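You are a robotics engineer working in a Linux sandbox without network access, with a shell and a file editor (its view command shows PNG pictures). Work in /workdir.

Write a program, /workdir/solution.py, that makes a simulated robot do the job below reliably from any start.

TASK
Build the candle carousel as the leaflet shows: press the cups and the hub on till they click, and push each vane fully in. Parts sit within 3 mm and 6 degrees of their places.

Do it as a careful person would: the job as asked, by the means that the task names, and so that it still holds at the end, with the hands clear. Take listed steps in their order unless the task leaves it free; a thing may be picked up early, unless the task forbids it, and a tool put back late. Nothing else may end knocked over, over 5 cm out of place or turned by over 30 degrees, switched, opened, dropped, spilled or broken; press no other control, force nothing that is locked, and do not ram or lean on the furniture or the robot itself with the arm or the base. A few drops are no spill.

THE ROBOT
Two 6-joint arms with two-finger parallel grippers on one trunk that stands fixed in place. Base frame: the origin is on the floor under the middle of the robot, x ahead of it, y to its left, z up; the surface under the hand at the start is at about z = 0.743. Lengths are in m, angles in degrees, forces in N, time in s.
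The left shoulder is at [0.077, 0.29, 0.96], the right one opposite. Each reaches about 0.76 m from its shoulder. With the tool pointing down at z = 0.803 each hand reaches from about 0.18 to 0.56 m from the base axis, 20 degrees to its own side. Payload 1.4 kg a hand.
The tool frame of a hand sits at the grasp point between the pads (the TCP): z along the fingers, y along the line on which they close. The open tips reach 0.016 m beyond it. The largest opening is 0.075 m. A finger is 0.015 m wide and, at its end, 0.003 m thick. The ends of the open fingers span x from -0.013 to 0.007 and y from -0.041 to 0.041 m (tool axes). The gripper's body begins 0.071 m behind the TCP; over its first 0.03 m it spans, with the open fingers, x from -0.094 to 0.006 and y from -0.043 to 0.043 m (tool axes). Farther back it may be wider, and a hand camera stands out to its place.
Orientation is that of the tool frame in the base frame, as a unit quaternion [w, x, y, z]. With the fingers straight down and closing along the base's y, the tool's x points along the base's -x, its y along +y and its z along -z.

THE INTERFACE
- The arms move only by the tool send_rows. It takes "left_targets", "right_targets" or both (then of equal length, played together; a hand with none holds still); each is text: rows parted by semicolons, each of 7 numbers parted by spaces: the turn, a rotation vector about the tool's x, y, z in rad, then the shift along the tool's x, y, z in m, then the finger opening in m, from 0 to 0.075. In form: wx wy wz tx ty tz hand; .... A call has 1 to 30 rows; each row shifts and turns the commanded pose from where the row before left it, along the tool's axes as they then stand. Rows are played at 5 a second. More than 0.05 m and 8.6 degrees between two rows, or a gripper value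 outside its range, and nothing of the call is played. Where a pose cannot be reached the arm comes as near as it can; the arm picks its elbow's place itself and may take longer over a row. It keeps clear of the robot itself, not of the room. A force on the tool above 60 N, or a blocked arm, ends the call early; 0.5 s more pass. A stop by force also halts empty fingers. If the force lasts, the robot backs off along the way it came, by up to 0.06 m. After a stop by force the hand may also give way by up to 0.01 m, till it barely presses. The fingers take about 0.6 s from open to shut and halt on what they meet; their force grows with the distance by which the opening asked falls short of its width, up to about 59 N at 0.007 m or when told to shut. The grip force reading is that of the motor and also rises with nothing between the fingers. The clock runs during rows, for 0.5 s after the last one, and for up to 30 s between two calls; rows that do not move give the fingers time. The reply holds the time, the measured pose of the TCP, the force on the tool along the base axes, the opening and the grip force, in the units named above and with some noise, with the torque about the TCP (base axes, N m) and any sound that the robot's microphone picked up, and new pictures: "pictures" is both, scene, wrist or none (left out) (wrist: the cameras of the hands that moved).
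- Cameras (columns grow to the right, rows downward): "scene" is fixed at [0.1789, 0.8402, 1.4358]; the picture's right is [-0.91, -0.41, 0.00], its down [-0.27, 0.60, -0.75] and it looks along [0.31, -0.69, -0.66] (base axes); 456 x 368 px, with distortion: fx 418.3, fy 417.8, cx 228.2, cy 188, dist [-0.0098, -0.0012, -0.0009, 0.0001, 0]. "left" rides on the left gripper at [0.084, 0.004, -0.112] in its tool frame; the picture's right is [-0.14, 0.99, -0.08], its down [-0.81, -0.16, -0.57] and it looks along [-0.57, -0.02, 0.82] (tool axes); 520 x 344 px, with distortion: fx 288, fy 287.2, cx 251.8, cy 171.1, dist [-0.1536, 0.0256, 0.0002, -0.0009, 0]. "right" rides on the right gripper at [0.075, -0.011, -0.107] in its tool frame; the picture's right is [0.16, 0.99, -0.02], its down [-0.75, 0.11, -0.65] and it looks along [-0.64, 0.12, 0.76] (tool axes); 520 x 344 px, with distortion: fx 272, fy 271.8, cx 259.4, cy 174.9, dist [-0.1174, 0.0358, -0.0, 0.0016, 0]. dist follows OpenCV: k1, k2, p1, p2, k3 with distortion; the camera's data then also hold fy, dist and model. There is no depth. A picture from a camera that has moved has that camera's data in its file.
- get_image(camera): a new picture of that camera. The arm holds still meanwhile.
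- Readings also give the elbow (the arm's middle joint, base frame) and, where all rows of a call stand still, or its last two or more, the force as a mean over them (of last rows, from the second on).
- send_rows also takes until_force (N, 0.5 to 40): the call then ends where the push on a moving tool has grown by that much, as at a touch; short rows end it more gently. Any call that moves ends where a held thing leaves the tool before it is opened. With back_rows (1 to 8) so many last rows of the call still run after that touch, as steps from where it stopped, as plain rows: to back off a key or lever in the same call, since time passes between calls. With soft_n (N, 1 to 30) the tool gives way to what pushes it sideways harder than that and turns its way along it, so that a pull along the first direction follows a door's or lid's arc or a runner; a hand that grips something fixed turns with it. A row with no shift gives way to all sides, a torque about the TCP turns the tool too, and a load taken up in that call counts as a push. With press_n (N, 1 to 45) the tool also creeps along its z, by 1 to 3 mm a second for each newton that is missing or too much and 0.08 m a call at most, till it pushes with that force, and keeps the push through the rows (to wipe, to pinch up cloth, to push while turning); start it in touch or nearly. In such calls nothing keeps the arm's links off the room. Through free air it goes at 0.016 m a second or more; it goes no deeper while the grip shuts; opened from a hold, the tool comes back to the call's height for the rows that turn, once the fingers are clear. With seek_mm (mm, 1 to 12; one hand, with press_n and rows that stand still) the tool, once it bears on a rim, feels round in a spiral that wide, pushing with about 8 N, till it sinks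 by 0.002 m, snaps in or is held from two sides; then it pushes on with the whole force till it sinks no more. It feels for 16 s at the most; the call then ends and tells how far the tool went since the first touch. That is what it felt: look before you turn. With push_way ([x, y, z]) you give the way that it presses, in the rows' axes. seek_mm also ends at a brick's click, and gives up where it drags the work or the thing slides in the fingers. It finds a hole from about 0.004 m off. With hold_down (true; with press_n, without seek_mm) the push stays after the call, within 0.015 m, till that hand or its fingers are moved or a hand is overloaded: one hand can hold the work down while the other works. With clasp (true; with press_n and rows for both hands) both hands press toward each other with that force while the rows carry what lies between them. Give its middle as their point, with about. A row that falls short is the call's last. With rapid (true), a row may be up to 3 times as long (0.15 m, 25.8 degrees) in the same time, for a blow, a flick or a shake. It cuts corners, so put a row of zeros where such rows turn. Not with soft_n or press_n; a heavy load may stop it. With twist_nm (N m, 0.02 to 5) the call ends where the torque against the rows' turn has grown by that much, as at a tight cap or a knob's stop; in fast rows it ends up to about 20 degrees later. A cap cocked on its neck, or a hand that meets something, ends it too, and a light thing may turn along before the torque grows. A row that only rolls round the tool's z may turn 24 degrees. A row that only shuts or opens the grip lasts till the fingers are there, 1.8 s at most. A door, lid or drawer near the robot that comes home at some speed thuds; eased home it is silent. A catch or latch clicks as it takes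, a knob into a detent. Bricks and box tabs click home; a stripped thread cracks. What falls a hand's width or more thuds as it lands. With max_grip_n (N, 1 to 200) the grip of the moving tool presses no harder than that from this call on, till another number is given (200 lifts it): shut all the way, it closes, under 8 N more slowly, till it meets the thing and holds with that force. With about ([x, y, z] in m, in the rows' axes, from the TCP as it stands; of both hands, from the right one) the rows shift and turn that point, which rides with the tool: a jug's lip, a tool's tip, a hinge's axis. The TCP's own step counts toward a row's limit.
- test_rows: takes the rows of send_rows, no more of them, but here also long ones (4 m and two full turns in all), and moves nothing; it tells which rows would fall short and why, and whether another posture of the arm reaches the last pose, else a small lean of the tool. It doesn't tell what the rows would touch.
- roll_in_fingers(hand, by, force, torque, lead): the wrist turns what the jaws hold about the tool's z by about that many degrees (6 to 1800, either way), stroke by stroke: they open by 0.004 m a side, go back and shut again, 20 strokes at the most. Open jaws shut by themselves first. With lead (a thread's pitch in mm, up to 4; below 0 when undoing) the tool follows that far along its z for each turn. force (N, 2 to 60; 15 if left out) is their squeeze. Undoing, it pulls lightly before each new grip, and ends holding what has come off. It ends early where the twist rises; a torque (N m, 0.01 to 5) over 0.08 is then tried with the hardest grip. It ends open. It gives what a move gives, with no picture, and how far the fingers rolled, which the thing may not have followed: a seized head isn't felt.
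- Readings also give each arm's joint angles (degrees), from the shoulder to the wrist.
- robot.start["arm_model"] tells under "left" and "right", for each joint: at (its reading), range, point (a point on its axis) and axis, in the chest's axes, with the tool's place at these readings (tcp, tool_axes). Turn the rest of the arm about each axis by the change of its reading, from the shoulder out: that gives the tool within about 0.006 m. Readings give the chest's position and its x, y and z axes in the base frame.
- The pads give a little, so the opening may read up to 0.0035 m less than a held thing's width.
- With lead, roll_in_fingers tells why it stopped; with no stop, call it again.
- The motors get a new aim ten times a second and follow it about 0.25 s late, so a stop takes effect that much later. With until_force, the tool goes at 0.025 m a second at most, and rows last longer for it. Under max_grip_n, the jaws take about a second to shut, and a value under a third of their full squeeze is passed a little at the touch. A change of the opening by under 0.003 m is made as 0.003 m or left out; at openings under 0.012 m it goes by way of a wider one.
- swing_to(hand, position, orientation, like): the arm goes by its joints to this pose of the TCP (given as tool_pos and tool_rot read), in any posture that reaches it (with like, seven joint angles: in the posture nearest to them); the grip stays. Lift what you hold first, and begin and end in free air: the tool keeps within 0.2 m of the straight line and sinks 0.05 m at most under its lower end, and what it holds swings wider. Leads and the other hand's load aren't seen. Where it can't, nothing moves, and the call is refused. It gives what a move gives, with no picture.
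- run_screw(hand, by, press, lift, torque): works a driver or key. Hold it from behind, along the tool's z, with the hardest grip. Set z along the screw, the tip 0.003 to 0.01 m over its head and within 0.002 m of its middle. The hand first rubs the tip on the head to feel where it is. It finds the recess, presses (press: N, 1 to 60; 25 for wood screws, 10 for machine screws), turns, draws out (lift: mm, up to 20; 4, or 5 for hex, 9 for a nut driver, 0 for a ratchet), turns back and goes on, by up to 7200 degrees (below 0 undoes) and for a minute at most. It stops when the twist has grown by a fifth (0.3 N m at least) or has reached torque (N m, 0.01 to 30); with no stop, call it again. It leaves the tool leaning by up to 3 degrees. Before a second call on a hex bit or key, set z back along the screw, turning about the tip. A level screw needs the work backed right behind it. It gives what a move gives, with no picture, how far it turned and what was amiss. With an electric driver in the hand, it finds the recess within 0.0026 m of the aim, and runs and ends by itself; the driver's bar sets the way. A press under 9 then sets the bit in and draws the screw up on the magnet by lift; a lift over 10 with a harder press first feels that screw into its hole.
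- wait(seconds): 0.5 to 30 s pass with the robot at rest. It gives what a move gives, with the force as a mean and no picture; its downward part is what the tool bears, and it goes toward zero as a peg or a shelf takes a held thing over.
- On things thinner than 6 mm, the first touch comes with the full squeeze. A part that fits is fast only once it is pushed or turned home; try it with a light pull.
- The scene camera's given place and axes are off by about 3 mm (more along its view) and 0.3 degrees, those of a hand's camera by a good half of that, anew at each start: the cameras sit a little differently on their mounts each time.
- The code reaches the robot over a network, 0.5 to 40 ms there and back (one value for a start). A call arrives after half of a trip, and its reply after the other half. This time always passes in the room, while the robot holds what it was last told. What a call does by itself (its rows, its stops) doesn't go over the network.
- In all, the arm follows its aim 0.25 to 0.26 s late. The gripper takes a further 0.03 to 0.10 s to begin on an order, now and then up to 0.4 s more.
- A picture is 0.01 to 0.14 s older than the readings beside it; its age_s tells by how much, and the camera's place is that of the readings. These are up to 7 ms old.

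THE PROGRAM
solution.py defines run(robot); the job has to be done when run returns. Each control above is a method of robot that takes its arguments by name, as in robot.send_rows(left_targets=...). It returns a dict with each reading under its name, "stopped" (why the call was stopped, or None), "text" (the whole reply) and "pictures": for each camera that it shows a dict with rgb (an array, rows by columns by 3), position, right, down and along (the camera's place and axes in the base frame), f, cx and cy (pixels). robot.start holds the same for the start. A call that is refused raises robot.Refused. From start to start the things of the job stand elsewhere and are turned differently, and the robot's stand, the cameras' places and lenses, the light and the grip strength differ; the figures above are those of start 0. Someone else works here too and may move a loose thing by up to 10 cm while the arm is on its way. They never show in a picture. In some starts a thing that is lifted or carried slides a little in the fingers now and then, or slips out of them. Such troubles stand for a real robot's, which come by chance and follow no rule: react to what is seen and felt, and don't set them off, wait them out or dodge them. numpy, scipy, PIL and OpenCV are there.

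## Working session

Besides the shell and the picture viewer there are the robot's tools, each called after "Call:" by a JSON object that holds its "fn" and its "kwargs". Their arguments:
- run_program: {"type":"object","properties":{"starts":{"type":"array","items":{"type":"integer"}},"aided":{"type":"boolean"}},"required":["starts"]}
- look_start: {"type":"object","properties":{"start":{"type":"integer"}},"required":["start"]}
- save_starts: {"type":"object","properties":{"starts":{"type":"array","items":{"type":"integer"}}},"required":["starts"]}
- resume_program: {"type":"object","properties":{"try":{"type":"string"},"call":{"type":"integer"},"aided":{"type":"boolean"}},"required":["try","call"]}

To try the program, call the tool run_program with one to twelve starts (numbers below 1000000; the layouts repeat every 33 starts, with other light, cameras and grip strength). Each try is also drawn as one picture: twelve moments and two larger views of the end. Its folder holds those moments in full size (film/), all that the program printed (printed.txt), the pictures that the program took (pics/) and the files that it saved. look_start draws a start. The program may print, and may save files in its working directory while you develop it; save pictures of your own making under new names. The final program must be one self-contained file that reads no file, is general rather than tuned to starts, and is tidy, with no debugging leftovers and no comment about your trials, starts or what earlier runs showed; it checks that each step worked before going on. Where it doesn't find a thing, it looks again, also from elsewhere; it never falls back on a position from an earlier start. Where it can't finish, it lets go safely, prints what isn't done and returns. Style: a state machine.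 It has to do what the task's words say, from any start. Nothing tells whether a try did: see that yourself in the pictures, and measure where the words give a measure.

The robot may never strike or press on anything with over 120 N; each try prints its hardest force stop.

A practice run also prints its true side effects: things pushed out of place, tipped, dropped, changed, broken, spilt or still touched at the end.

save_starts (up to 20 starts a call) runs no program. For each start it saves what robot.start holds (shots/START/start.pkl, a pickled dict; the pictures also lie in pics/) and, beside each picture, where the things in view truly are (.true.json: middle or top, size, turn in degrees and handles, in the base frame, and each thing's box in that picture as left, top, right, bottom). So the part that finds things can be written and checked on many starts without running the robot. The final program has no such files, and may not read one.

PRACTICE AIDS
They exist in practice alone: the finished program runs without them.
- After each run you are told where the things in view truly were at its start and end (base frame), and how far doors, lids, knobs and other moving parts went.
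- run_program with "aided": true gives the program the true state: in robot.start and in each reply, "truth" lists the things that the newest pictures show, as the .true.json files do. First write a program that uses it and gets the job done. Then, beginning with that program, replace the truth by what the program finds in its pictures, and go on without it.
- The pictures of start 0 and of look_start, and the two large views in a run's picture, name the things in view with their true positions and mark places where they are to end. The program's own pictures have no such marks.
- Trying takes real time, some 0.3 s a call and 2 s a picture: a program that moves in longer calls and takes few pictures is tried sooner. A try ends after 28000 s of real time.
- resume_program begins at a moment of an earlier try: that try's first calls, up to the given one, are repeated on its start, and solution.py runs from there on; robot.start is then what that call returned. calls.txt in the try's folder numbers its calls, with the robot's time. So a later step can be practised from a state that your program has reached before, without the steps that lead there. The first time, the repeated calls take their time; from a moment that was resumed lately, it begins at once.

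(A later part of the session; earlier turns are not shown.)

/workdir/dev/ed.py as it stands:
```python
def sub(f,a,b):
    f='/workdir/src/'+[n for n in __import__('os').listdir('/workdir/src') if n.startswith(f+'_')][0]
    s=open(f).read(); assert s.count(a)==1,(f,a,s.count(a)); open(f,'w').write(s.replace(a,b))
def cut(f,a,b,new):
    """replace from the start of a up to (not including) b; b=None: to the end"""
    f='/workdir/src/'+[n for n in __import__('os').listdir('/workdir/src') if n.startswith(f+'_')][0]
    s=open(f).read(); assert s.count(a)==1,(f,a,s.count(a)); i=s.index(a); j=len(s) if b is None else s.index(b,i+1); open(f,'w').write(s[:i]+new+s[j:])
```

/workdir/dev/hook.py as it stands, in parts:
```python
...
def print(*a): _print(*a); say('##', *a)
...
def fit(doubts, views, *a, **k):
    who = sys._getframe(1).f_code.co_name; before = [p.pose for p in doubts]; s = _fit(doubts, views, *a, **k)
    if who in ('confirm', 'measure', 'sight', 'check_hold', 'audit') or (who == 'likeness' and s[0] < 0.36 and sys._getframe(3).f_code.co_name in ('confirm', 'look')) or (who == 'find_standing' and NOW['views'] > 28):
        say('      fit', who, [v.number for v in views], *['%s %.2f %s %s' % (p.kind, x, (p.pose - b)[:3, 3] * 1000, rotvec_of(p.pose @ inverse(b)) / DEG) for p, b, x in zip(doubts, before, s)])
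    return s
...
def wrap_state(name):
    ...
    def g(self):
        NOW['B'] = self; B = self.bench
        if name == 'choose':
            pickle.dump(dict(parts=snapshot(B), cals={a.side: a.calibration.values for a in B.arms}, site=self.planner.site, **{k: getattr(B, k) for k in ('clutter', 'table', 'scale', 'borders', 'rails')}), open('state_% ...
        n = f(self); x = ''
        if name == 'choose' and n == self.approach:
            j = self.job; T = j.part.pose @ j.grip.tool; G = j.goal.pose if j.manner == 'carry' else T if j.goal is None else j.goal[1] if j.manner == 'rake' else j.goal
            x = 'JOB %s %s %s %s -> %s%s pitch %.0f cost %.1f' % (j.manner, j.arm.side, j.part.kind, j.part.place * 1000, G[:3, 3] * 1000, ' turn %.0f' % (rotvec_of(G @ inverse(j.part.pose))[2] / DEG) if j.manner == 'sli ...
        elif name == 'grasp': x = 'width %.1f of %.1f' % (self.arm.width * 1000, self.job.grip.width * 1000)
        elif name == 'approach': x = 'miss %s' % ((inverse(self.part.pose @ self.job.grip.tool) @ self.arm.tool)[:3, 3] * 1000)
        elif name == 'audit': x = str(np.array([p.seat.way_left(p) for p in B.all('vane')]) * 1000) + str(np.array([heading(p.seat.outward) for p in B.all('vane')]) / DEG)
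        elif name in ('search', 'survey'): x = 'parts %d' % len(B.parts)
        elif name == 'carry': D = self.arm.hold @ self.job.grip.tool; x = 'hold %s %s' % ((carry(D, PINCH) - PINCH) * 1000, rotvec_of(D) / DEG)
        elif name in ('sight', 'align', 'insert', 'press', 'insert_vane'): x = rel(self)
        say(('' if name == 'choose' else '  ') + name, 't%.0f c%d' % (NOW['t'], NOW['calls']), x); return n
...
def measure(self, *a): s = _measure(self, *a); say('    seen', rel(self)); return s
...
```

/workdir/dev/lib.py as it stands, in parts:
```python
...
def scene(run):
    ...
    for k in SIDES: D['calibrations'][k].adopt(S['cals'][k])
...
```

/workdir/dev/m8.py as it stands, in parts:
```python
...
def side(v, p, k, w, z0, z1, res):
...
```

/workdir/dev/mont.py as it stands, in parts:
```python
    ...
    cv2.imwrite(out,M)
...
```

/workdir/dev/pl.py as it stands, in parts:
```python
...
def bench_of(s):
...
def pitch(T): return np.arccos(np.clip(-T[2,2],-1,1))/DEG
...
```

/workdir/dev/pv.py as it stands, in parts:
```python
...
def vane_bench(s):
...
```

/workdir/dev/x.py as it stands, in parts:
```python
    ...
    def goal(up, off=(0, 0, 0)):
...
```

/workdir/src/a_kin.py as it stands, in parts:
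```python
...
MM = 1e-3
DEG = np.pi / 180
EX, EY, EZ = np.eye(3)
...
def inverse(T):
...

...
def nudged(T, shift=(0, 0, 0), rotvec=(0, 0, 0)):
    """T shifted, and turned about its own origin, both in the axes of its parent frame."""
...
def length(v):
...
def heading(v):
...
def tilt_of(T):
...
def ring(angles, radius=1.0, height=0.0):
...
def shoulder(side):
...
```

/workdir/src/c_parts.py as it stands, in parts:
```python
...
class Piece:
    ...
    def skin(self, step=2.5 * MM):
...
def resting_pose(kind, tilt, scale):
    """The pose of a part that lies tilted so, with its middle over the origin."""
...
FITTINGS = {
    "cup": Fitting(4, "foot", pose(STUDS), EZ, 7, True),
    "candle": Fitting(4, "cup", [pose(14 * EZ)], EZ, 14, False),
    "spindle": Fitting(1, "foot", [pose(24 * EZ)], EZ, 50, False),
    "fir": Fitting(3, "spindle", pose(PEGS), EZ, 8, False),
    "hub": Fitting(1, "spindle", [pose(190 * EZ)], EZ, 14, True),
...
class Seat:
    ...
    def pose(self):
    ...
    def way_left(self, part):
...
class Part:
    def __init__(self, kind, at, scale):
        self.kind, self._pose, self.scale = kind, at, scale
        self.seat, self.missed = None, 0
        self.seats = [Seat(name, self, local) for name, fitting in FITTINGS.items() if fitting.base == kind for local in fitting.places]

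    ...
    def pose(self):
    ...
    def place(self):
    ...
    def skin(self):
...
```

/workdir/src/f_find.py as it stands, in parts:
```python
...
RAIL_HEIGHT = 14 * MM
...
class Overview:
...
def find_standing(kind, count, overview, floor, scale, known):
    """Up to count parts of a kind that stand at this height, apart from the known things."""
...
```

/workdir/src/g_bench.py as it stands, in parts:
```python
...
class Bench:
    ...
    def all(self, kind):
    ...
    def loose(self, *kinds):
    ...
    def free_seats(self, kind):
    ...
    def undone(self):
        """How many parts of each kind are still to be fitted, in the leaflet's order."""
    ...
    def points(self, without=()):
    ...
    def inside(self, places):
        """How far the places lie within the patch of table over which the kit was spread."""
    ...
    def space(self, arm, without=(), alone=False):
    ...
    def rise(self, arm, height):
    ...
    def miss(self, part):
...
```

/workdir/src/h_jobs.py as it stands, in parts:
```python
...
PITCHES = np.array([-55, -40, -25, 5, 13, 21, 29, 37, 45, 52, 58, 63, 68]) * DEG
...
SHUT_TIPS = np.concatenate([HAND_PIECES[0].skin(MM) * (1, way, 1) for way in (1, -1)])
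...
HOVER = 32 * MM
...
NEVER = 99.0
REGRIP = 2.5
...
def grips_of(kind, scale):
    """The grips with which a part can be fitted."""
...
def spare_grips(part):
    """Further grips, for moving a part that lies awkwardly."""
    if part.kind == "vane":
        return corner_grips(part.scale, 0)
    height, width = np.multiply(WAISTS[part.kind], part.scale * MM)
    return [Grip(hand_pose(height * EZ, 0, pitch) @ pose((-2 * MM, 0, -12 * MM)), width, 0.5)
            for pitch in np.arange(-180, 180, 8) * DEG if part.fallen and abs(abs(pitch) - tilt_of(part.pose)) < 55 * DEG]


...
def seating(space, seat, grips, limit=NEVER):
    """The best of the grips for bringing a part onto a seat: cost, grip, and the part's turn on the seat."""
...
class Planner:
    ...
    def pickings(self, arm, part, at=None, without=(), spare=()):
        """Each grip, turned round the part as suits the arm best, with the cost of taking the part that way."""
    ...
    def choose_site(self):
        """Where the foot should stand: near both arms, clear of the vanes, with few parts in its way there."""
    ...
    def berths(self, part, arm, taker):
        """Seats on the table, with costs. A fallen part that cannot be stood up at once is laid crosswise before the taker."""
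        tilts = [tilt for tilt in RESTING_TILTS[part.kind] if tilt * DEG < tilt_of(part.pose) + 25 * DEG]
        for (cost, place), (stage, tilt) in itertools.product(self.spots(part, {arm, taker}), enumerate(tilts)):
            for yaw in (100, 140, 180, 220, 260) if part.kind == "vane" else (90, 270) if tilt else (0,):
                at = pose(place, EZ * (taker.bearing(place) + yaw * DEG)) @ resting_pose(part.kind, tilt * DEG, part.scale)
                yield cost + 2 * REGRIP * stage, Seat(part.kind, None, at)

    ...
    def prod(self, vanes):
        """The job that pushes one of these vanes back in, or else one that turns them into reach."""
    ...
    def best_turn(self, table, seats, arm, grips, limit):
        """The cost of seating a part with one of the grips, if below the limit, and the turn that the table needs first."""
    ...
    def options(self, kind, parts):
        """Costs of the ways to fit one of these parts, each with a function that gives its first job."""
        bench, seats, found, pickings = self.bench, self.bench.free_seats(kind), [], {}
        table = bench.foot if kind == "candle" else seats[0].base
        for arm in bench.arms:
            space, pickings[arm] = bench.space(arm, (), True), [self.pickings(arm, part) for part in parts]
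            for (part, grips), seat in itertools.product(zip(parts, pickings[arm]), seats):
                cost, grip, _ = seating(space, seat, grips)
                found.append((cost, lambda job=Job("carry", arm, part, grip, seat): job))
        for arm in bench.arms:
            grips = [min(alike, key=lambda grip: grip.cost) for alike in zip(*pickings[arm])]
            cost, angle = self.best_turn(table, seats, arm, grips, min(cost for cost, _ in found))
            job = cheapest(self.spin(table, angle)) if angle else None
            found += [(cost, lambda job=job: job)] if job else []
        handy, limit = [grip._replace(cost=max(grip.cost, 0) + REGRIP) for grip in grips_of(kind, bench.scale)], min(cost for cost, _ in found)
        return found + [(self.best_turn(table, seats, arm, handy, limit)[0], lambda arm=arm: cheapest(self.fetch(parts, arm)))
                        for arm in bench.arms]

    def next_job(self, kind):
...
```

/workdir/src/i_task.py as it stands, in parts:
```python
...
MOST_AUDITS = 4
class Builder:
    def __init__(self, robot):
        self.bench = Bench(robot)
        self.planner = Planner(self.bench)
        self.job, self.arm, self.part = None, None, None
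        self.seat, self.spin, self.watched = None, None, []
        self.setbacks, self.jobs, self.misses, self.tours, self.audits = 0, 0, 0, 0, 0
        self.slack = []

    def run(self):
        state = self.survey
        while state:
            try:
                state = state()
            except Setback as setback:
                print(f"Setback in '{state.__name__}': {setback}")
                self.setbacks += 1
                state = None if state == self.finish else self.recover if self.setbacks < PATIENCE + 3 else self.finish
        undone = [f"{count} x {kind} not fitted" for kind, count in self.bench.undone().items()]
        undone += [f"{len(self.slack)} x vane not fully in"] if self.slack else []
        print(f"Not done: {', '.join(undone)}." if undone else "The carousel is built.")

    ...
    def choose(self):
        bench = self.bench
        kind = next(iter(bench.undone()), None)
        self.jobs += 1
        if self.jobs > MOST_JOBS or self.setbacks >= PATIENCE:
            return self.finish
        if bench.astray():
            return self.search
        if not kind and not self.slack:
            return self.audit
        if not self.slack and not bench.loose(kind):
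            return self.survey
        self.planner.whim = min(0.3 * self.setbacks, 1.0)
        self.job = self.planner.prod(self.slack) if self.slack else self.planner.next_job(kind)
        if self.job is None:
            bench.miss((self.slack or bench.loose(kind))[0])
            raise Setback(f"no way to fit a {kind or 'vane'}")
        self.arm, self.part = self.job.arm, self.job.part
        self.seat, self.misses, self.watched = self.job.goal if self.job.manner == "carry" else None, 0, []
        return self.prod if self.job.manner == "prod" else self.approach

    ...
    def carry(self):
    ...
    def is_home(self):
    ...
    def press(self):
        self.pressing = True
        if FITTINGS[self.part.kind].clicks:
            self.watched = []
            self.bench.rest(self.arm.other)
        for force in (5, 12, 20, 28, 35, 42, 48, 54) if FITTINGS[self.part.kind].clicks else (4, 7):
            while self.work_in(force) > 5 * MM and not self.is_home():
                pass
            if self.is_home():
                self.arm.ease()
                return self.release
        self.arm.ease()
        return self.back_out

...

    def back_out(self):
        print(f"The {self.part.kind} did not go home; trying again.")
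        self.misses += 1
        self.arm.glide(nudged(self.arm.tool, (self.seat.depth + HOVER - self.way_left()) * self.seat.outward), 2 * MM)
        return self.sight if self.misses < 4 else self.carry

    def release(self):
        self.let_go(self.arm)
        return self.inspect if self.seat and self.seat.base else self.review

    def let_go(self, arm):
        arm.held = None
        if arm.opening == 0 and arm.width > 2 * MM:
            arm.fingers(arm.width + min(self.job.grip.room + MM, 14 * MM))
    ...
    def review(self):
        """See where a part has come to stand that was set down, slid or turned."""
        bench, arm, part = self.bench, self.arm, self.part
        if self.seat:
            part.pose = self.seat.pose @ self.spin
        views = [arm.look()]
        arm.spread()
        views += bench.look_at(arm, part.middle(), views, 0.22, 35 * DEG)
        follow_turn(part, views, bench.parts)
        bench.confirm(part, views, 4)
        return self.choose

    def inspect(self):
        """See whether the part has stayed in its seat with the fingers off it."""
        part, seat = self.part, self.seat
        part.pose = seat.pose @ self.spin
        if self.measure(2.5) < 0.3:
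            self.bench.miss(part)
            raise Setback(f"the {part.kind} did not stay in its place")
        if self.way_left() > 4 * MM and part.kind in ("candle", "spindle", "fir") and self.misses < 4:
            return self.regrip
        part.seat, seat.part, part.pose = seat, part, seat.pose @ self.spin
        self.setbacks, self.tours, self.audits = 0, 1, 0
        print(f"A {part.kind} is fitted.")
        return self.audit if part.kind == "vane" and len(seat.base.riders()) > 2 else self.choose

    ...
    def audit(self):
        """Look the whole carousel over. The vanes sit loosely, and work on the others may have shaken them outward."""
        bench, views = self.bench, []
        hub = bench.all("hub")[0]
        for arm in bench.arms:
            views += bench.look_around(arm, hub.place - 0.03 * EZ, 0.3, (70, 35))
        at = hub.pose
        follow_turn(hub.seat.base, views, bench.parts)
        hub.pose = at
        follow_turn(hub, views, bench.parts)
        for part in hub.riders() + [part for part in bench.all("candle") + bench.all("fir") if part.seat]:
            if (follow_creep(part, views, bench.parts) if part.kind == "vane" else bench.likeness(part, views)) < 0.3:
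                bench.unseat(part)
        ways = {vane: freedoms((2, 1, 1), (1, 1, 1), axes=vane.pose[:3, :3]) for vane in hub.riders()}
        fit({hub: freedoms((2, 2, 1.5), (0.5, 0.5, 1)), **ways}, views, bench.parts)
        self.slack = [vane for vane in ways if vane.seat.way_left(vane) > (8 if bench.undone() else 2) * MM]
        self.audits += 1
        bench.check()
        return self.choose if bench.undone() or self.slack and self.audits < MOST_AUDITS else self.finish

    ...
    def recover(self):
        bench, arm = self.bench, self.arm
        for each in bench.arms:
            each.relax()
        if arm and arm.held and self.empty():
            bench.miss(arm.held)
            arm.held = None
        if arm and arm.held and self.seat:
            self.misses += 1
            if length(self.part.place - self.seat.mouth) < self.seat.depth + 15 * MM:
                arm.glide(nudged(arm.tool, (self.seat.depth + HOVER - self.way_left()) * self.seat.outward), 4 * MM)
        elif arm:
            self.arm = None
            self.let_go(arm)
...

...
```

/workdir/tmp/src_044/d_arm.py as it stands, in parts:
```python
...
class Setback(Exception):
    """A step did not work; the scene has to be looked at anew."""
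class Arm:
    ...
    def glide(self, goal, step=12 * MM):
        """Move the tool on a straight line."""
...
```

```bash
cd /workdir/dev && cat > _e.py <<'EOF'
from ed import *
cut('i','        if not kind and not self.slack:','        self.arm, self.part = self.job.arm','''        if not kind and not self.slack:
            return self.audit
        self.planner.whim = min(0.3 * self.setbacks, 1.0)
        self.job = self.planner.prod(self.slack) if self.slack and self.audits <= MOST_AUDITS else None
        if not self.job and not bench.loose(kind):
            return self.survey if kind else self.finish
        self.job = self.job or self.planner.next_job(kind)
        if not self.job:
            bench.miss(bench.loose(kind)[0])
            raise Setback(f"no way to fit a {kind}")
''')
sub('i','        self.pressing = True\n','')
cut('i','    def back_out(self):','    def release(self):','''    def back_out(self):
        """Draw the part out for a new try. One that is wedged on its pin would lift the work, so it is pressed again."""
        seat = self.seat
        print(f"The {self.part.kind} did not go home; trying again.")
        self.misses += 1
        if FITTINGS[seat.kind].clicks and self.way_left() < seat.depth + MM:
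            self.measure(2)
            if length((self.part.place - seat.mouth)[:2]) < 3 * MM:
                return self.press if self.misses < 4 else self.release
        self.arm.glide(nudged(self.arm.tool, (seat.depth + HOVER - self.way_left()) * seat.outward), 2 * MM)
        return self.sight if self.misses < 4 else self.carry

''')
cut('i','        if arm and arm.held and self.seat:','        elif arm:','''        if arm and arm.held and self.seat:
            if self.seat.base and length(self.part.place - self.seat.mouth) < self.seat.depth + 15 * MM:
                return self.back_out
            self.misses += 1
            bench.rise(arm, HOVER)
''')
sub('i','''        self.slack = []

    def run''','''        self.slack, self.unclicked = [], []

    def run''')
sub('i','''        undone += [f"{len(self.slack)} x vane not fully in"] if self.slack else []
''','''        undone += [f"a {part.kind} is not fully home" for part in self.unclicked + self.slack]
''')
sub('i','''        part.seat, seat.part, part.pose = seat, part, seat.pose @ self.spin
''','''        part.seat, seat.part, part.pose = seat, part, seat.pose @ self.spin
        self.unclicked += [] if self.is_home() else [part]
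''')
sub('i','return self.choose if bench.undone() or self.slack and self.audits < MOST_AUDITS else self.finish','return self.choose if bench.undone() or self.slack else self.finish')
s=open('hook.py').read()
s=s.replace("if name == 'choose' and n == self.approach:","if name == 'choose' and n in (self.approach, self.prod):").replace("T if j.goal is None else","T if j.manner == 'prod' else")
s=s.replace("'check_hold', 'audit')","'check_hold', 'audit', 'follow_creep')")
s=s.replace("for p in B.all('vane')]) * 1000) + str(np.array([heading(p.seat.outward) for p in B.all('vane')]) / DEG)","for p in B.all('vane') if p.seat]) * 1000) + str(np.array([heading(p.seat.outward) for p in B.all('vane') if p.seat]) / DEG)")
open('hook.py','w').write(s)
EOF
python _e.py && export OMP_NUM_THREADS=1 && (python pv.py 0 1 2 3 4 5 6 7 > ../tmp/a.txt 2>&1 & python pl.py 0 1 43 44 > ../tmp/b.txt 2>&1; wait); cat ../tmp/a.txt ../tmp/b.txt; cat sv.py
```

```text
0 [0.45 0.04] n 10 3s Lvan16 Lvan8 [Lhub29 30] Lvan16 [Lhub29 60] Lvan16 [Lhub29 60] Lvan16 [Lhub29 45] Lvan24
   prods l20:0.0 r20:0.0 l20:0.0 l20:0.2 r30:0.1 SPIN
1 [0.41 0.01] n 11 14s Lvan16 Lvan0:1.5 [Lvan35 117] Lvan32:1.7 [Lhub29 75] Lvan24 [Rhub29 60] Lvan24 [Lvan30 117] [Rhub29 60] Lvan24
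   prods r13:0.0 l20:0.0 l20:0.0 l20:0.2 r33:0.1 l45:1.0
2 [ 0.46 -0.09] n 11 9s Lvan0:1.1 Lvan0:2.5 [Lvan30 87] [Rhub29 30] Lvan16 [Rhub29 60] Lvan16 [Rhub29 60] Lvan16 [Rhub29 75] Lvan0:1.5
   prods r20:0.0 r13:0.0 r13:0.0 l20:0.2 l30:0.5 r60:0.7
3 [ 0.43 -0.13] n 13 16s Lvan8 [Rhub29 -15] Lvan0 [Lvan30 96] [Rhub29 30] Lvan24 [Rhub29 60] Lvan24 [Rhub29 60] Lvan24 [Lvan25 106] [Rhub29 60] Lvan24
   prods r20:0.0 r13:0.0 l13:0.0 r30:0.1 l33:0.5 SPIN
4 [0.4  0.05] n 12 15s Lvan16 Lvan0:1.3 [Lvan30 106] [Lhub29 30] Lvan16 [Lhub29 60] Lvan16 [Lhub29 60] Lvan16 [Lvan35 106] [Lhub29 60] Lvan16
   prods l20:0.0 r20:0.0 l13:0.0 l20:0.2 r47:0.3 l30:0.5
5 [0.46 0.03] n 14 17s Lvan16 [Lvan30 38] Lvan8 [Lvan45 97] [Lhub29 15] Lvan24 [Lhub29 60] Lvan24 [Lvan40 38] [Lhub29 60] Lvan24 [Lvan55 97] [Lhub29 60] Lvan24
   prods l20:0.0 r20:0.0 l20:0.0 l20:0.2 r30:0.1 SPIN
6 [ 0.42 -0.12] n 15 20s Lvan8 [Lvan30 46] [Rhub29 15] Lvan24 [Lvan50 106] [Rhub29 -30] Lvan8 [Rhub29 -75] Lvan16 [Lvan35 46] [Rhub29 -45] Lvan8 [Lvan50 106] [Rhub29 -60] Lvan8
   prods r13:0.0 r13:0.0 r20:0.0 l20:0.2 l30:0.5 r60:0.7
7 [ 0.39 -0.09] n 11 4s Lvan0 [Lhub29 45] Lvan0 [Lhub29 60] Lvan8:1.6 [Lhub29 15] Lvan24 [Lhub29 60] Lvan24 [Rhub21 90] Lvan8
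   prods r20:0.0 l13:0.0 r20:0.0 l20:0.2 r30:0.1 l30:0.5
0 [0.45 0.05] n 25 47s [Rfoo29 82] Lcup21 Rcup21 Rcup13 Lcup52:1.7 Lcan29 Lcan29 Lcan45 Lcan29 Rspi45 Rfir45 Lfir45 [Rspi29 -60] Rfir52:2.9 Lhub29 Lvan16 Lvan32:1.9 [Lhub29 -15] Lvan8 [Lhub29 -60] Lvan8 [Lhub29 -60] Lvan8 [Lhub29 -75] Lvan24:1.1
   prods l13:0.0 l20:0.2 r13:0.0 r33:0.1 l30:0.5 r60:0.7
1 [0.41 0.01] n 29 72s >Rcup29 [Lfoo29 134] Rcup21 Rcup21 Rcup21 Rcup29:1.2 Lcan29 Rcan29 Rcan29 Lcan29 Rspi37 Lfir52:1.9 [Rspi29 -45] Rfir45 [Lspi29 30] Lfir45:1.2 Lhub29 Lvan16 Lvan8:1.3 [Lvan35 117] [Lhub29 30] Lvan24 [Lhub29 60] Lvan24 [Lhub29 60] Lvan24 [Lvan35 117] [Lhub29 60] Lvan24
   prods l20:0.0 r20:0.0 l20:0.2 l20:0.0 r30:0.1 l45:1.0
43 [0.46 0.05] n 26 39s [Lfoo29 16] Lcup21 Lcup21 Rcup13 Lcup21 Lcan29 Rcan29 Lcan29 Lcan29 Rspi45 Lfir45 Rfir52:1.7 Lfir52:2.3 Lhub29 Lvan16 Lvan8 [Lvan30 117] [Lhub29 45] Lvan16 [Lhub29 60] Lvan16 [Lhub29 60] Lvan16:1.1 [Lvan30 104] [Lhub29 60] Lvan16
   prods l20:0.0 r20:0.0 l20:0.2 l13:0.0 r45:0.3 l45:1.0
44 [ 0.43 -0.08] n 32 76s [Rfoo29 105] Rcup29 Rcup21 Rcup13 Rcup13 Lcan37 Rcan29 Lcan29 Rcan13 Rspi29 [Lspi29 -15] Lfir45 [Lspi29 -30] Rfir45 [Lspi29 60] [Lspi29 60] Lfir45 Rhub21 Lvan8 [Lvan30 37] Lvan24 [Lvan40 77] [Rhub29 -30] Lvan8 [Rhub29 -60] Lvan8 [Lvan25 27] [Rhub29 -60] Lvan8 [Lvan40 87] [Rhub29 -60] Lvan8
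   prods r20:0.0 r13:0.0 l20:0.0 l20:0.2 l30:0.5 r45:0.3
import sys,pickle,cv2,numpy as np
from mont import mont
# sv.py run cols zoom crop(w,h or 0) views...
D=pickle.load(open(f'/workdir/runs/{sys.argv[1]}/dev.pkl','rb')); ims=[]
for i in sys.argv[5:]:
    im=D['views'][int(i)]['rgb'][::-1,::-1,::-1]
    if sys.argv[4]!='0':
        w,h=map(int,sys.argv[4].split(',')); im=im[max(0,min(344-h,235-h//2)):235+h//2,260-w//2:260+w//2]
    ims.append(im.copy())
mont(ims,'/workdir/tmp/a.png',int(sys.argv[2]),float(sys.argv[3]),sys.argv[5:])
```

```bash
cd /workdir/dev && cat > _q.py <<'EOF'
from pv import *
B,P=vane_bench(0)
for seat in B.free_seats('vane'): p=Part('vane',seat.pose,B.scale); p.seat=seat; seat.part=p; B.parts.append(p)
V=B.all('vane')
for v in V:
    v.pose=nudged(v.seat.pose,5*MM*v.seat.outward,np.cross(EZ,v.seat.outward)/18)
while V:
    j=P.prod(V)
    if j.manner!='prod': break
    v=j.part; V.remove(v); T=v.pose@j.grip.tool
    out=[]
    for share in (0,.5,1):
        pts=carry(inverse(v.seat.pose)@nudged(T,share*j.goal),SHUT_TIPS)/MM
        m=(abs(pts[:,2])<3)&(abs(pts[:,1])<11)
        k=pts[m][pts[m][:,0].argmin()] if m.any() else None
        out.append((k-[100*B.scale,0,0], pts[m][:,1].min().round(),pts[m][:,1].max().round()) if m.any() else None)
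    F=pose(rotvec=EZ*heading(v.seat.outward)); D=inverse(F)@T
    print(j.arm.side,round(heading(v.seat.outward)/DEG),'x',D[:3,0],'y',D[:3,1],'z',D[:3,2],out)
EOF
OMP_NUM_THREADS=1 python _q.py; cat > sr.py <<'EOF'
from lib import *
# survey regression on the saved 28-view tours
for run in sys.argv[1:]:
    V,parts,S=scene(run); t=time.time(); O=Overview(V); foot=parts[0]; known=[foot]; out=[]
    for kind in ("spindle", "candle", "fir", "hub", "vane", "cup"):
        f=find_standing(kind,FITTINGS[kind].count,O,foot.place[2]+RAIL_HEIGHT*foot.scale*(kind=='vane'),foot.scale,known); known+=f
        out.append('%s %d/%d %.1f'%(kind,len(f),FITTINGS[kind].count,max([min(length(p.place-q.place) for q in parts if q.kind==kind) for p in f]+[0])*1000))
    print(run,*out,'%ds'%(time.time()-t),flush=True)
EOF
export OMP_NUM_THREADS=1; python sr.py 034_start{43,44,45,46,47,48} > ../tmp/a.txt 2>&1 & python sr.py 034_start{49,50,51,52,53,54} > ../tmp/b.txt 2>&1; wait; cat ../tmp/a.txt ../tmp/b.txt
```

```text
034_start43 spindle 1/1 0.1 candle 4/4 0.4 fir 3/3 0.3 hub 1/1 0.1 vane 6/6 0.4 cup 4/4 0.3 10s
034_start44 spindle 1/1 0.0 candle 4/4 0.0 fir 3/3 0.1 hub 1/1 0.0 vane 6/6 0.5 cup 4/4 0.0 10s
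034_start45 spindle 1/1 0.0 candle 4/4 0.1 fir 3/3 0.4 hub 1/1 0.0 vane 6/6 0.4 cup 4/4 0.0 11s
034_start46 spindle 1/1 0.0 candle 4/4 0.2 fir 3/3 0.2 hub 1/1 0.0 vane 6/6 0.6 cup 4/4 0.0 9s
034_start47 spindle 1/1 0.1 candle 4/4 0.0 fir 3/3 0.0 hub 1/1 0.0 vane 6/6 0.1 cup 4/4 0.2 10s
034_start48 spindle 1/1 0.0 candle 4/4 0.1 fir 3/3 0.1 hub 1/1 0.0 vane 6/6 0.2 cup 4/4 0.1 9s
034_start49 spindle 1/1 0.1 candle 4/4 0.0 fir 3/3 0.0 hub 1/1 0.0 vane 6/6 0.4 cup 4/4 0.8 11s
034_start50 spindle 1/1 0.0 candle 4/4 0.5 fir 3/3 0.0 hub 1/1 0.0 vane 6/6 0.4 cup 4/4 0.0 11s
034_start51 spindle 1/1 0.0 candle 4/4 0.2 fir 3/3 0.6 hub 1/1 0.0 vane 6/6 0.5 cup 4/4 0.1 11s
034_start52 spindle 1/1 0.0 candle 4/4 0.3 fir 3/3 0.0 hub 1/1 0.0 vane 6/6 0.5 cup 4/4 0.2 10s
034_start53 spindle 1/1 0.0 candle 4/4 0.0 fir 3/3 0.0 hub 1/1 0.0 vane 6/6 0.2 cup 4/4 0.1 9s
034_start54 spindle 1/1 0.0 candle 4/4 0.3 fir 3/3 0.0 hub 1/1 0.0 vane 6/6 0.4 cup 4/4 0.1 10sTraceback (most recent call last):
  File "/workdir/dev/_q.py", line 6, in <module>
    v.pose=nudged(v.seat.pose,5*MM*v.seat.outward,np.cross(EZ,v.seat.outward)/18)
                  ^^^^^^^^^^^
AttributeError: 'NoneType' object has no attribute 'pose'
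```

```bash
cd /workdir/dev && sed -i "s/^B,P=vane_bench(0)/B,P=vane_bench(0); B.parts=[p for p in B.parts if p.kind!='vane']/" _q.py && OMP_NUM_THREADS=1 python _q.py
```

```text
left 180 x [-0. -1.  0.] y [-0.97 -0.    0.23] z [-0.23 -0.   -0.97] [(array([ 12.96, -10.88,  -2.42]), np.float64(-11.0), np.float64(11.0)), (array([ 3.73, -8.35,  1.26]), np.float64(-11.0), np.float64(11.0)), (array([ -5.57, -10.41,  -2.61]), np.float64(-11.0), np.float64(11.0))]
right -120 x [-0. -1. -0.] y [-0.97  0.    0.23] z [-0.23  0.   -0.97] [(array([ 12.96, -10.88,  -2.42]), np.float64(-11.0), np.float64(11.0)), (array([ 3.73, -8.35,  1.26]), np.float64(-11.0), np.float64(11.0)), (array([ -5.57, -10.41,  -2.61]), np.float64(-11.0), np.float64(11.0))]
left 120 x [ 0.  1. -0.] y [ 0.97  0.   -0.23] z [-0.23 -0.   -0.97] [(array([ 13.18, -10.81,  -2.46]), np.float64(-11.0), np.float64(8.0)), (array([ 3.77, -9.59, -2.57]), np.float64(-11.0), np.float64(11.0)), (array([-5.37, -5.96, -2.27]), np.float64(-8.0), np.float64(11.0))]
right -60 x [-0.03 -0.87 -0.5 ] y [-0.97 -0.08  0.21] z [-0.22  0.49 -0.84] [(array([ 13.15, -10.81,  -2.99]), np.float64(-11.0), np.float64(11.0)), (array([  3.45, -10.47,  -2.12]), np.float64(-11.0), np.float64(11.0)), (array([-5.55, -7.37,  2.31]), np.float64(-8.0), np.float64(11.0))]
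left 60 x [-1.   -0.01  0.03] y [-0.02  0.97 -0.26] z [-0.03 -0.26 -0.97] [(array([13.41, -4.44, -2.53]), np.float64(-6.0), np.float64(8.0)), (array([ 3.95, -6.51, -2.43]), np.float64(-7.0), np.float64(11.0)), (array([-5.45, -7.21, -2.41]), np.float64(-7.0), np.float64(11.0))]
```

```bash
cd /workdir/dev && cat > pf.py <<'EOF'
from pl import *
# planner on fallen parts: state = everything before the kind is fitted, one part of the kind lies somewhere
def built(s,kind):
    B=bench_of(s); P=Planner(B); P.site=P.choose_site(); B.foot.pose=pose([*P.site,B.table])
    for k in FITTINGS:
        if k==kind: break
        for seat,p in zip(B.free_seats(k),B.loose(k)): p.pose=seat.pose; p.seat=seat; seat.part=p
    for seat,p in list(zip(B.free_seats(kind),B.loose(kind)))[1:]: p.pose=seat.pose; p.seat=seat; seat.part=p
    B.parts=[p for p in B.parts if p.seat or p.kind in(kind,'foot') or length((p.place-B.foot.place)[:2])>.14]
    return B,P
rnd=np.random.default_rng(int(sys.argv[1]))
for s in map(int,sys.argv[1:]):
  for kind,tilt in [('cup',0),('cup',60),('cup',112),('cup',180),('candle',90),('fir',105),('hub',0),('hub',90),('vane',0)]:
    for where in ('table','foot'):
        B,P=built(s,kind); p=B.loose(kind)[0]; pts=cKDTree(B.points([p]+([B.foot] if where=='foot' else [])))
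        for _ in range(300):
            at=B.foot.place+ring(rnd.uniform(0,7),rnd.uniform(.15,.25)) if where=='table' else B.foot.place+ring(rnd.uniform(0,7),rnd.uniform(.03,.1),18*MM*B.scale)
            p.pose=pose(at,EZ*rnd.uniform(0,7))@resting_pose(kind,tilt*DEG,B.scale)
            if pts.query(p.skin()[::3])[0].min()>3*MM and B.inside(at)>0: break
        else: continue
        out=[]; t=time.time()
        for n in range(8):
            j=P.next_job(kind)
            if not j: out.append('STUCK'); break
            tag=j.arm.side[0].upper()+j.part.kind[:3]+'%d'%round(pitch(j.part.pose@j.grip.tool))
            if j.manner=='carry':
                c,_,sp=seating(B.space(j.arm,[j.part],True),j.goal,[j.grip]); j.part.pose=j.goal.pose@sp
                out.append(tag+('>%d(%d)'%(round(tilt_of(j.part.pose)/DEG),pitch(j.part.pose@j.grip.tool)) if not j.goal.base else ':%.1f'%c))
                if j.goal.base: break
            else:
                if j.manner=='rake': j=j._replace(goal=j.goal[1])
                out.append('[%s %s]'%(tag,j.manner)); j.part.pose=j.goal
        print(s,kind,tilt,where,at[:2],*out,'%ds'%(time.time()-t),flush=True)
EOF
export OMP_NUM_THREADS=1; python pf.py 0 > ../tmp/a.txt 2>&1 & python pf.py 44 > ../tmp/b.txt 2>&1; wait; cat ../tmp/a.txt ../tmp/b.txt
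```

```text
0 cup 0 table [ 0.41 -0.12] Lcup21:0.8 0s
0 cup 0 foot [0.54 0.06] [Lfoo29 slide] Lcup21:0.3 1s
0 cup 60 table [0.6  0.01] Rcup38>0(58) Lcup21:0.6 4s
0 cup 60 foot [0.42 0.1 ] Lcup8>0(51) Lcup21:0.6 1s
0 cup 112 table [0.59 0.22] Lcup25>60(32) Lcup31:1.0 2s
0 cup 112 foot [ 0.43 -0.  ] STUCK 2s
0 cup 180 table [0.63 0.17] Lcup48>112(20) Lcup20>60(31) Lcup15:2.0 4s
0 cup 180 foot [0.39 0.09] Lcup40>112(27) Lcup20>60(31) Lcup15:2.0 6s
0 candle 90 table [ 0.35 -0.11] Rcan22:2.3 0s
0 candle 90 foot [0.5  0.05] Rcan35>0(54) Lcan29:0.0 8s
0 fir 105 table [0.64 0.18] Lfir35>105(35) Lfir3>105(3) Lfir3>105(3) Lfir3>105(3) Lfir3>105(3) Lfir3>105(3) Lfir3>105(3) Lfir3>105(3) 117s
0 fir 105 foot [0.5  0.13] Lfir3>105(2) Lfir3>105(3) Lfir3>105(3) Lfir3>105(3) Lfir3>105(3) Lfir3>105(3) Lfir3>105(3) Lfir3>105(3) 117s
0 hub 0 table [ 0.62 -0.05] Rhub37:2.1 0s
0 hub 90 table [ 0.62 -0.01] Lhub50:3.0 0s
0 hub 90 foot [0.53 0.1 ] Lhub47:2.6 0s
0 vane 0 table [0.64 0.2 ] [Lvan35 rake] [Lhub29 slide] [Lhub29 slide] Lvan8:-0.1 8s
0 vane 0 foot [0.51 0.11] STUCK 1s
44 cup 0 table [0.54 0.05] Rcup29:0.3 0s
44 cup 0 foot [ 0.47 -0.06] Rcup13:0.2 0s
44 cup 60 table [0.51 0.09] Rcup35:1.5 0s
44 cup 60 foot [ 0.39 -0.17] Rcup35:1.3 0s
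44 cup 112 table [ 0.58 -0.14] Rcup44>60(15) Rcup39:0.5 3s
44 cup 112 foot [ 0.44 -0.03] STUCK 2s
44 cup 180 table [0.36 0.07] Rcup48>112(19) Rcup12>60(39) Rcup39:0.5 6s
44 cup 180 foot [ 0.38 -0.08] Rcup24>112(43) Rcup12>60(39) Rcup39:0.5 7s
44 candle 90 table [0.61 0.04] Rcan38>0(52) Rcan29:0.0 1s
44 candle 90 foot [ 0.5  -0.01] Rcan6>90(5) Rcan27:2.1 9s
44 fir 105 table [ 0.61 -0.24] Rfir19>105(19) Rfir42:3.1 17s
44 fir 105 foot [ 0.48 -0.16] Rfir3>105(2) Rfir42:3.0 18s
44 hub 0 table [ 0.47 -0.26] Rhub21:0.1 0s
44 hub 90 table [ 0.39 -0.24] Rhub22:2.6 0s
44 hub 90 foot [ 0.49 -0.16] Rhub2>90(15) Rhub45:1.0 2s
44 vane 0 table [ 0.31 -0.25] [Rhub29 slide] Rvan8:-0.2 0s
44 vane 0 foot [ 0.36 -0.14] STUCK 1s
```

```bash
cd /workdir/dev && cat > _q.py <<'EOF'
from pl import *
exec(open('pf.py').read().split("rnd=")[0])
B,P=built(0,'fir'); p=B.loose('fir')[0]; seat=B.free_seats('fir')[0]
G=grips_of('fir',B.scale)[:13]
print('pitch',PITCHES/DEG)
for A in B.arms:
    print(A.side,'seat',np.array([P.best_turn(seat.base,[seat],A,[g],NEVER)[0] for g in G]))
A=B.arms[1]; B.parts=[q for q in B.parts if q.seat or q is p or q is B.foot]
for r in (.3,.36,.42,.48):
    place=shoulder('right')*(1,1,0)+(r,0,B.table)
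    for yaw in (0,60,90,120,150,180):
        at=pose(place,EZ*yaw*DEG)@resting_pose('fir',105*DEG,B.scale)
        print(r,yaw,np.array([min(g.cost,99) for g in P.pickings(A,p,at)[:13]]))
    print(r,'up',np.array([min(g.cost,99) for g in P.pickings(A,p,pose(place))[:13]]))
EOF
OMP_NUM_THREADS=1 python _q.py
```

```text
pitch [-55. -40. -25.   5.  13.  21.  29.  37.  45.  52.  58.  63.  68.]
left seat [ 4.12  2.77  3.07  3.54 99.   99.   99.    3.81  2.31  2.38  2.44  2.49 99.  ]
right seat [ 4.63  2.91  3.15  4.   99.   99.   99.    3.58  2.33  2.39  2.46  2.51  2.84]
0.3 0 [99. 99. 99. 99. 99. 99. 99. 99. 99. 99. 99. 99. 99.]
0.3 60 [99.   99.   99.   99.   99.   99.   99.   99.   99.   99.   99.    0.96  0.51]
0.3 90 [99.   99.   99.   99.   99.   99.   99.   99.   99.   99.   99.    0.64  0.66]
0.3 120 [ 1.37 99.   99.   99.   99.   99.   99.   99.   99.   99.   99.    0.85  0.85]
0.3 150 [ 2.11 99.   99.   99.   99.   99.   99.   99.   99.   99.   99.   99.   99.  ]
0.3 180 [99. 99. 99. 99. 99. 99. 99. 99. 99. 99. 99. 99. 99.]
0.3 up [99.    0.9   0.57  0.25  0.17  0.09  0.01  0.17  0.3   0.6  99.   99.   99.  ]
0.36 0 [99. 99. 99. 99. 99. 99. 99. 99. 99. 99. 99. 99. 99.]
0.36 60 [99.   99.   99.   99.   99.   99.   99.   99.   99.   99.   99.   99.    2.12]
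0.36 90 [99.   99.   99.   99.   99.   99.   99.   99.   99.   99.   99.    0.67  0.68]
0.36 120 [ 1.33 99.   99.   99.   99.   99.   99.   99.   99.   99.   99.    0.89  0.89]
0.36 150 [ 1.01 99.   99.   99.   99.   99.   99.   99.   99.   99.   99.   99.   99.  ]
0.36 180 [ 0.85 99.   99.   99.   99.   99.   99.   99.   99.   99.   99.   99.   99.  ]
0.36 up [99.    1.01  0.66  0.25  0.17  0.09  0.01  0.07  0.15  0.27 99.   99.   99.  ]
0.42 0 [99. 99. 99. 99. 99. 99. 99. 99. 99. 99. 99. 99. 99.]
0.42 60 [99. 99. 99. 99. 99. 99. 99. 99. 99. 99. 99. 99. 99.]
0.42 90 [ 2.35 99.   99.   99.   99.   99.   99.   99.   99.   99.   99.    0.69  0.7 ]
0.42 120 [ 1.31 99.   99.   99.   99.   99.   99.   99.   99.   99.   99.    0.91  0.91]
0.42 150 [ 0.99 99.   99.   99.   99.   99.   99.   99.   99.   99.   99.   99.   99.  ]
0.42 180 [ 0.85 99.   99.   99.   99.   99.   99.   99.   99.   99.   99.   99.   99.  ]
0.42 up [99.    1.04  0.72  0.25  0.17  0.09  0.01  0.07  0.15  0.22 99.   99.   99.  ]
0.48 0 [99. 99. 99. 99. 99. 99. 99. 99. 99. 99. 99. 99. 99.]
0.48 60 [99. 99. 99. 99. 99. 99. 99. 99. 99. 99. 99. 99. 99.]
0.48 90 [ 3.26 99.   99.   99.   99.   99.   99.   99.   99.   99.   99.   99.    2.31]
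0.48 120 [ 1.29 99.   99.   99.   99.   99.   99.   99.   99.   99.   99.    0.99  1.03]
0.48 150 [ 0.99 99.   99.   99.   99.   99.   99.   99.   99.   99.   99.   99.   99.  ]
0.48 180 [ 0.85 99.   99.   99.   99.   99.   99.   99.   99.   99.   99.   99.   99.  ]
0.48 up [99.    1.16  0.9   0.31  0.17  0.09  0.01  0.07  0.15  0.22 99.   99.   99.  ]
```

```bash
cd /workdir/dev && cat > _e.py <<'EOF'
from ed import *
sub('h','pose((-2 * MM, 0, -12 * MM)), width, 0.5)','pose((-2 * MM, 0, -12 * MM)), width, REGRIP, room=12 * MM)')
sub('h','''        handy, limit = [grip._replace(cost=max(grip.cost, 0) + REGRIP) for grip in grips_of(kind, bench.scale)], min(cost for cost, _ in found)
''','''        regrip, limit = REGRIP * (1 + min(part.shifts for part in parts)), min(cost for cost, _ in found)
        handy = [grip._replace(cost=max(grip.cost, 0) + regrip) for grip in grips_of(kind, bench.scale)]
''')
sub('c','self.seat, self.missed = None, 0','self.seat, self.missed, self.shifts = None, 0, 0')
sub('i','''            part.pose = self.seat.pose @ self.spin
        views''','''            part.pose, part.shifts = self.seat.pose @ self.spin, part.shifts + 1
        views''')
sub('h','(90, 270) if tilt else (0,)','(100, 260) if tilt else (0,)')
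EOF
python _e.py; sed -i 's/j.part.pose=j.goal.pose@sp$/j.part.pose=j.goal.pose@sp; j.part.shifts+=1/' pf.py pl.py; export OMP_NUM_THREADS=1; python pf.py 0 45 > ../tmp/a.txt 2>&1 & python pf.py 44 46 > ../tmp/b.txt 2>&1; wait; cat ../tmp/a.txt ../tmp/b.txt
```

```text
0 cup 0 table [ 0.41 -0.12] Lcup21:0.8 0s
0 cup 0 foot [0.54 0.06] [Lfoo29 slide] Lcup21:0.3 1s
0 cup 60 table [0.6  0.01] Rcup38>0(58) Lcup21:0.6 4s
0 cup 60 foot [0.42 0.1 ] Lcup8>0(51) Lcup21:0.6 1s
0 cup 112 table [0.59 0.22] Lcup25>60(31) Lcup15:1.8 2s
0 cup 112 foot [ 0.43 -0.  ] Lcup25>60(31) Lcup15:1.8 3s
0 cup 180 table [0.63 0.17] Lcup48>112(20) Lcup20>60(31) Lcup15:1.8 5s
0 cup 180 foot [0.39 0.09] Lcup48>112(20) Lcup20>60(31) Lcup15:1.8 7s
0 candle 90 table [ 0.35 -0.11] Rcan22:2.3 0s
0 candle 90 foot [0.5  0.05] Rcan35>0(54) Lcan29:0.0 10s
0 fir 105 table [0.64 0.18] Lfir35>105(37) Lfir3>105(14) Lfir5>105(15) Rfir13>105(13) [Rspi29 slide] [Rspi29 slide] Lfir42:1.6 86s
0 fir 105 foot [0.5  0.13] Lfir3>105(3) Rfir13>105(13) [Rspi29 slide] [Rspi29 slide] Lfir42:1.6 46s
0 hub 0 table [ 0.62 -0.05] Rhub37:2.1 0s
0 hub 90 table [ 0.62 -0.01] Lhub50:3.0 0s
0 hub 90 foot [0.53 0.1 ] Lhub47:2.6 0s
0 vane 0 table [0.64 0.2 ] [Lvan35 rake] [Lhub29 slide] [Lhub29 slide] Lvan8:-0.1 8s
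0 vane 0 foot [0.51 0.11] STUCK 1s
45 cup 0 table [ 0.64 -0.09] Rcup37:1.3 0s
45 cup 0 foot [ 0.56 -0.04] Rcup21:0.9 0s
45 cup 60 table [ 0.65 -0.06] Rcup35>60(35) Rcup23:1.6 2s
45 cup 60 foot [ 0.45 -0.16] Rcup13:3.2 0s
45 cup 112 table [ 0.62 -0.23] Rcup28>112(30) Rcup44>60(28) Rcup23:1.6 8s
45 cup 112 foot [ 0.45 -0.14] Rcup57>60(13) Rcup23:1.6 7s
45 cup 180 table [ 0.66 -0.08] Rcup48>112(23) Rcup44>60(28) Rcup23:1.6 6s
45 cup 180 foot [ 0.47 -0.13] Rcup48>112(23) Rcup44>60(28) Rcup23:1.6 9s
45 candle 90 table [ 0.65 -0.17] Rcan50>0(39) Rcan29:0.0 0s
45 candle 90 foot [ 0.53 -0.1 ] Lcan35>0(54) Rcan29:0.0 3s
45 fir 105 table [ 0.45 -0.32] Rfir13>105(19) [Rspi29 slide] [Rspi29 slide] Rfir42:1.2 21s
45 fir 105 foot [ 0.42 -0.17] Rfir47>105(36) [Rspi29 slide] [Rspi29 slide] Rfir42:1.2 25s
45 hub 0 table [ 0.69 -0.04] Rhub52:1.8 0s
45 hub 90 table [ 0.64 -0.08] Rhub37>90(34) Rhub45:1.5 2s
45 hub 90 foot [ 0.43 -0.17] Rhub34>90(34) Rhub45:1.5 3s
45 vane 0 table [0.66 0.  ] STUCK 4s
45 vane 0 foot [ 0.53 -0.01] STUCK 1s
44 cup 0 table [0.54 0.05] Rcup29:0.3 0s
44 cup 0 foot [ 0.47 -0.06] Rcup13:0.2 0s
44 cup 60 table [0.51 0.09] Rcup35:1.5 0s
44 cup 60 foot [ 0.39 -0.17] Rcup35:1.3 0s
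44 cup 112 table [ 0.58 -0.14] Rcup36>60(15) Rcup39:0.6 3s
44 cup 112 foot [ 0.44 -0.03] STUCK 2s
44 cup 180 table [0.36 0.07] Rcup48>112(19) Rcup44>60(28) Rcup39:0.6 9s
44 cup 180 foot [ 0.38 -0.08] Rcup32>112(35) Rcup44>60(28) Rcup39:0.6 9s
44 candle 90 table [0.61 0.04] Rcan35>0(54) Rcan29:0.0 1s
44 candle 90 foot [ 0.5  -0.01] Rcan6>90(5) Rcan22:2.1 10s
44 fir 105 table [ 0.61 -0.24] Rfir19>105(18) Rfir42:3.1 17s
44 fir 105 foot [ 0.48 -0.16] Rfir3>105(14) Rfir42:3.1 18s
44 hub 0 table [ 0.47 -0.26] Rhub21:0.1 0s
44 hub 90 table [ 0.39 -0.24] Rhub22:2.6 0s
44 hub 90 foot [ 0.49 -0.16] Rhub2>90(45) Rhub45:1.1 2s
44 vane 0 table [ 0.31 -0.25] [Rhub29 slide] Rvan8:-0.2 0s
44 vane 0 foot [ 0.36 -0.14] STUCK 1s
46 cup 0 table [0.52 0.15] Lcup21:0.5 0s
46 cup 0 foot [0.5  0.02] Rcup37:0.8 0s
46 cup 60 table [ 0.35 -0.23] Rcup39:0.9 0s
46 cup 60 foot [ 0.39 -0.02] Rcup35:1.8 0s
46 cup 112 table [0.58 0.05] Lcup31>60(40) Rcup8:1.8 2s
46 cup 112 foot [ 0.49 -0.01] Rcup20>60(31) Rcup15:1.4 4s
46 cup 180 table [0.36 0.14] Rcup48>112(20) Rcup44>60(28) Rcup23:1.1 8s
46 cup 180 foot [ 0.48 -0.08] Rcup40>112(27) Rcup44>60(28) Rcup23:1.1 9s
46 candle 90 table [0.58 0.1 ] Lcan34>90(34) Rcan22:2.1 2s
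46 candle 90 foot [0.42 0.04] Rcan34>90(34) Rcan22:2.1 8s
46 fir 105 table [ 0.61 -0.01] Rfir35>105(37) [Rspi29 slide] [Lspi29 slide] Rfir50:3.3 30s
46 fir 105 foot [0.49 0.05] [Lspi29 slide] Lfir53>0(51) [Lspi29 slide] Lfir45:0.6 38s
46 hub 0 table [0.58 0.  ] Rhub29:0.6 0s
46 hub 90 table [0.63 0.12] Rhub66>0(54) Rhub29:0.4 1s
46 hub 90 foot [0.47 0.08] Lhub53:1.3 0s
46 vane 0 table [0.61 0.01] [Lhub29 slide] [Rhub29 slide] Lvan32:1.1 1s
46 vane 0 foot [0.49 0.06] STUCK 1s
```

```bash
cd /workdir && cat src/*.py dev/hook.py > solution.py && python -m pyflakes solution.py 2>&1 | head; python -c "import ast;ast.parse(open('solution.py').read())"; cp -r src tmp/src_048
```

```text
python3.13: No module named pyflakes
```

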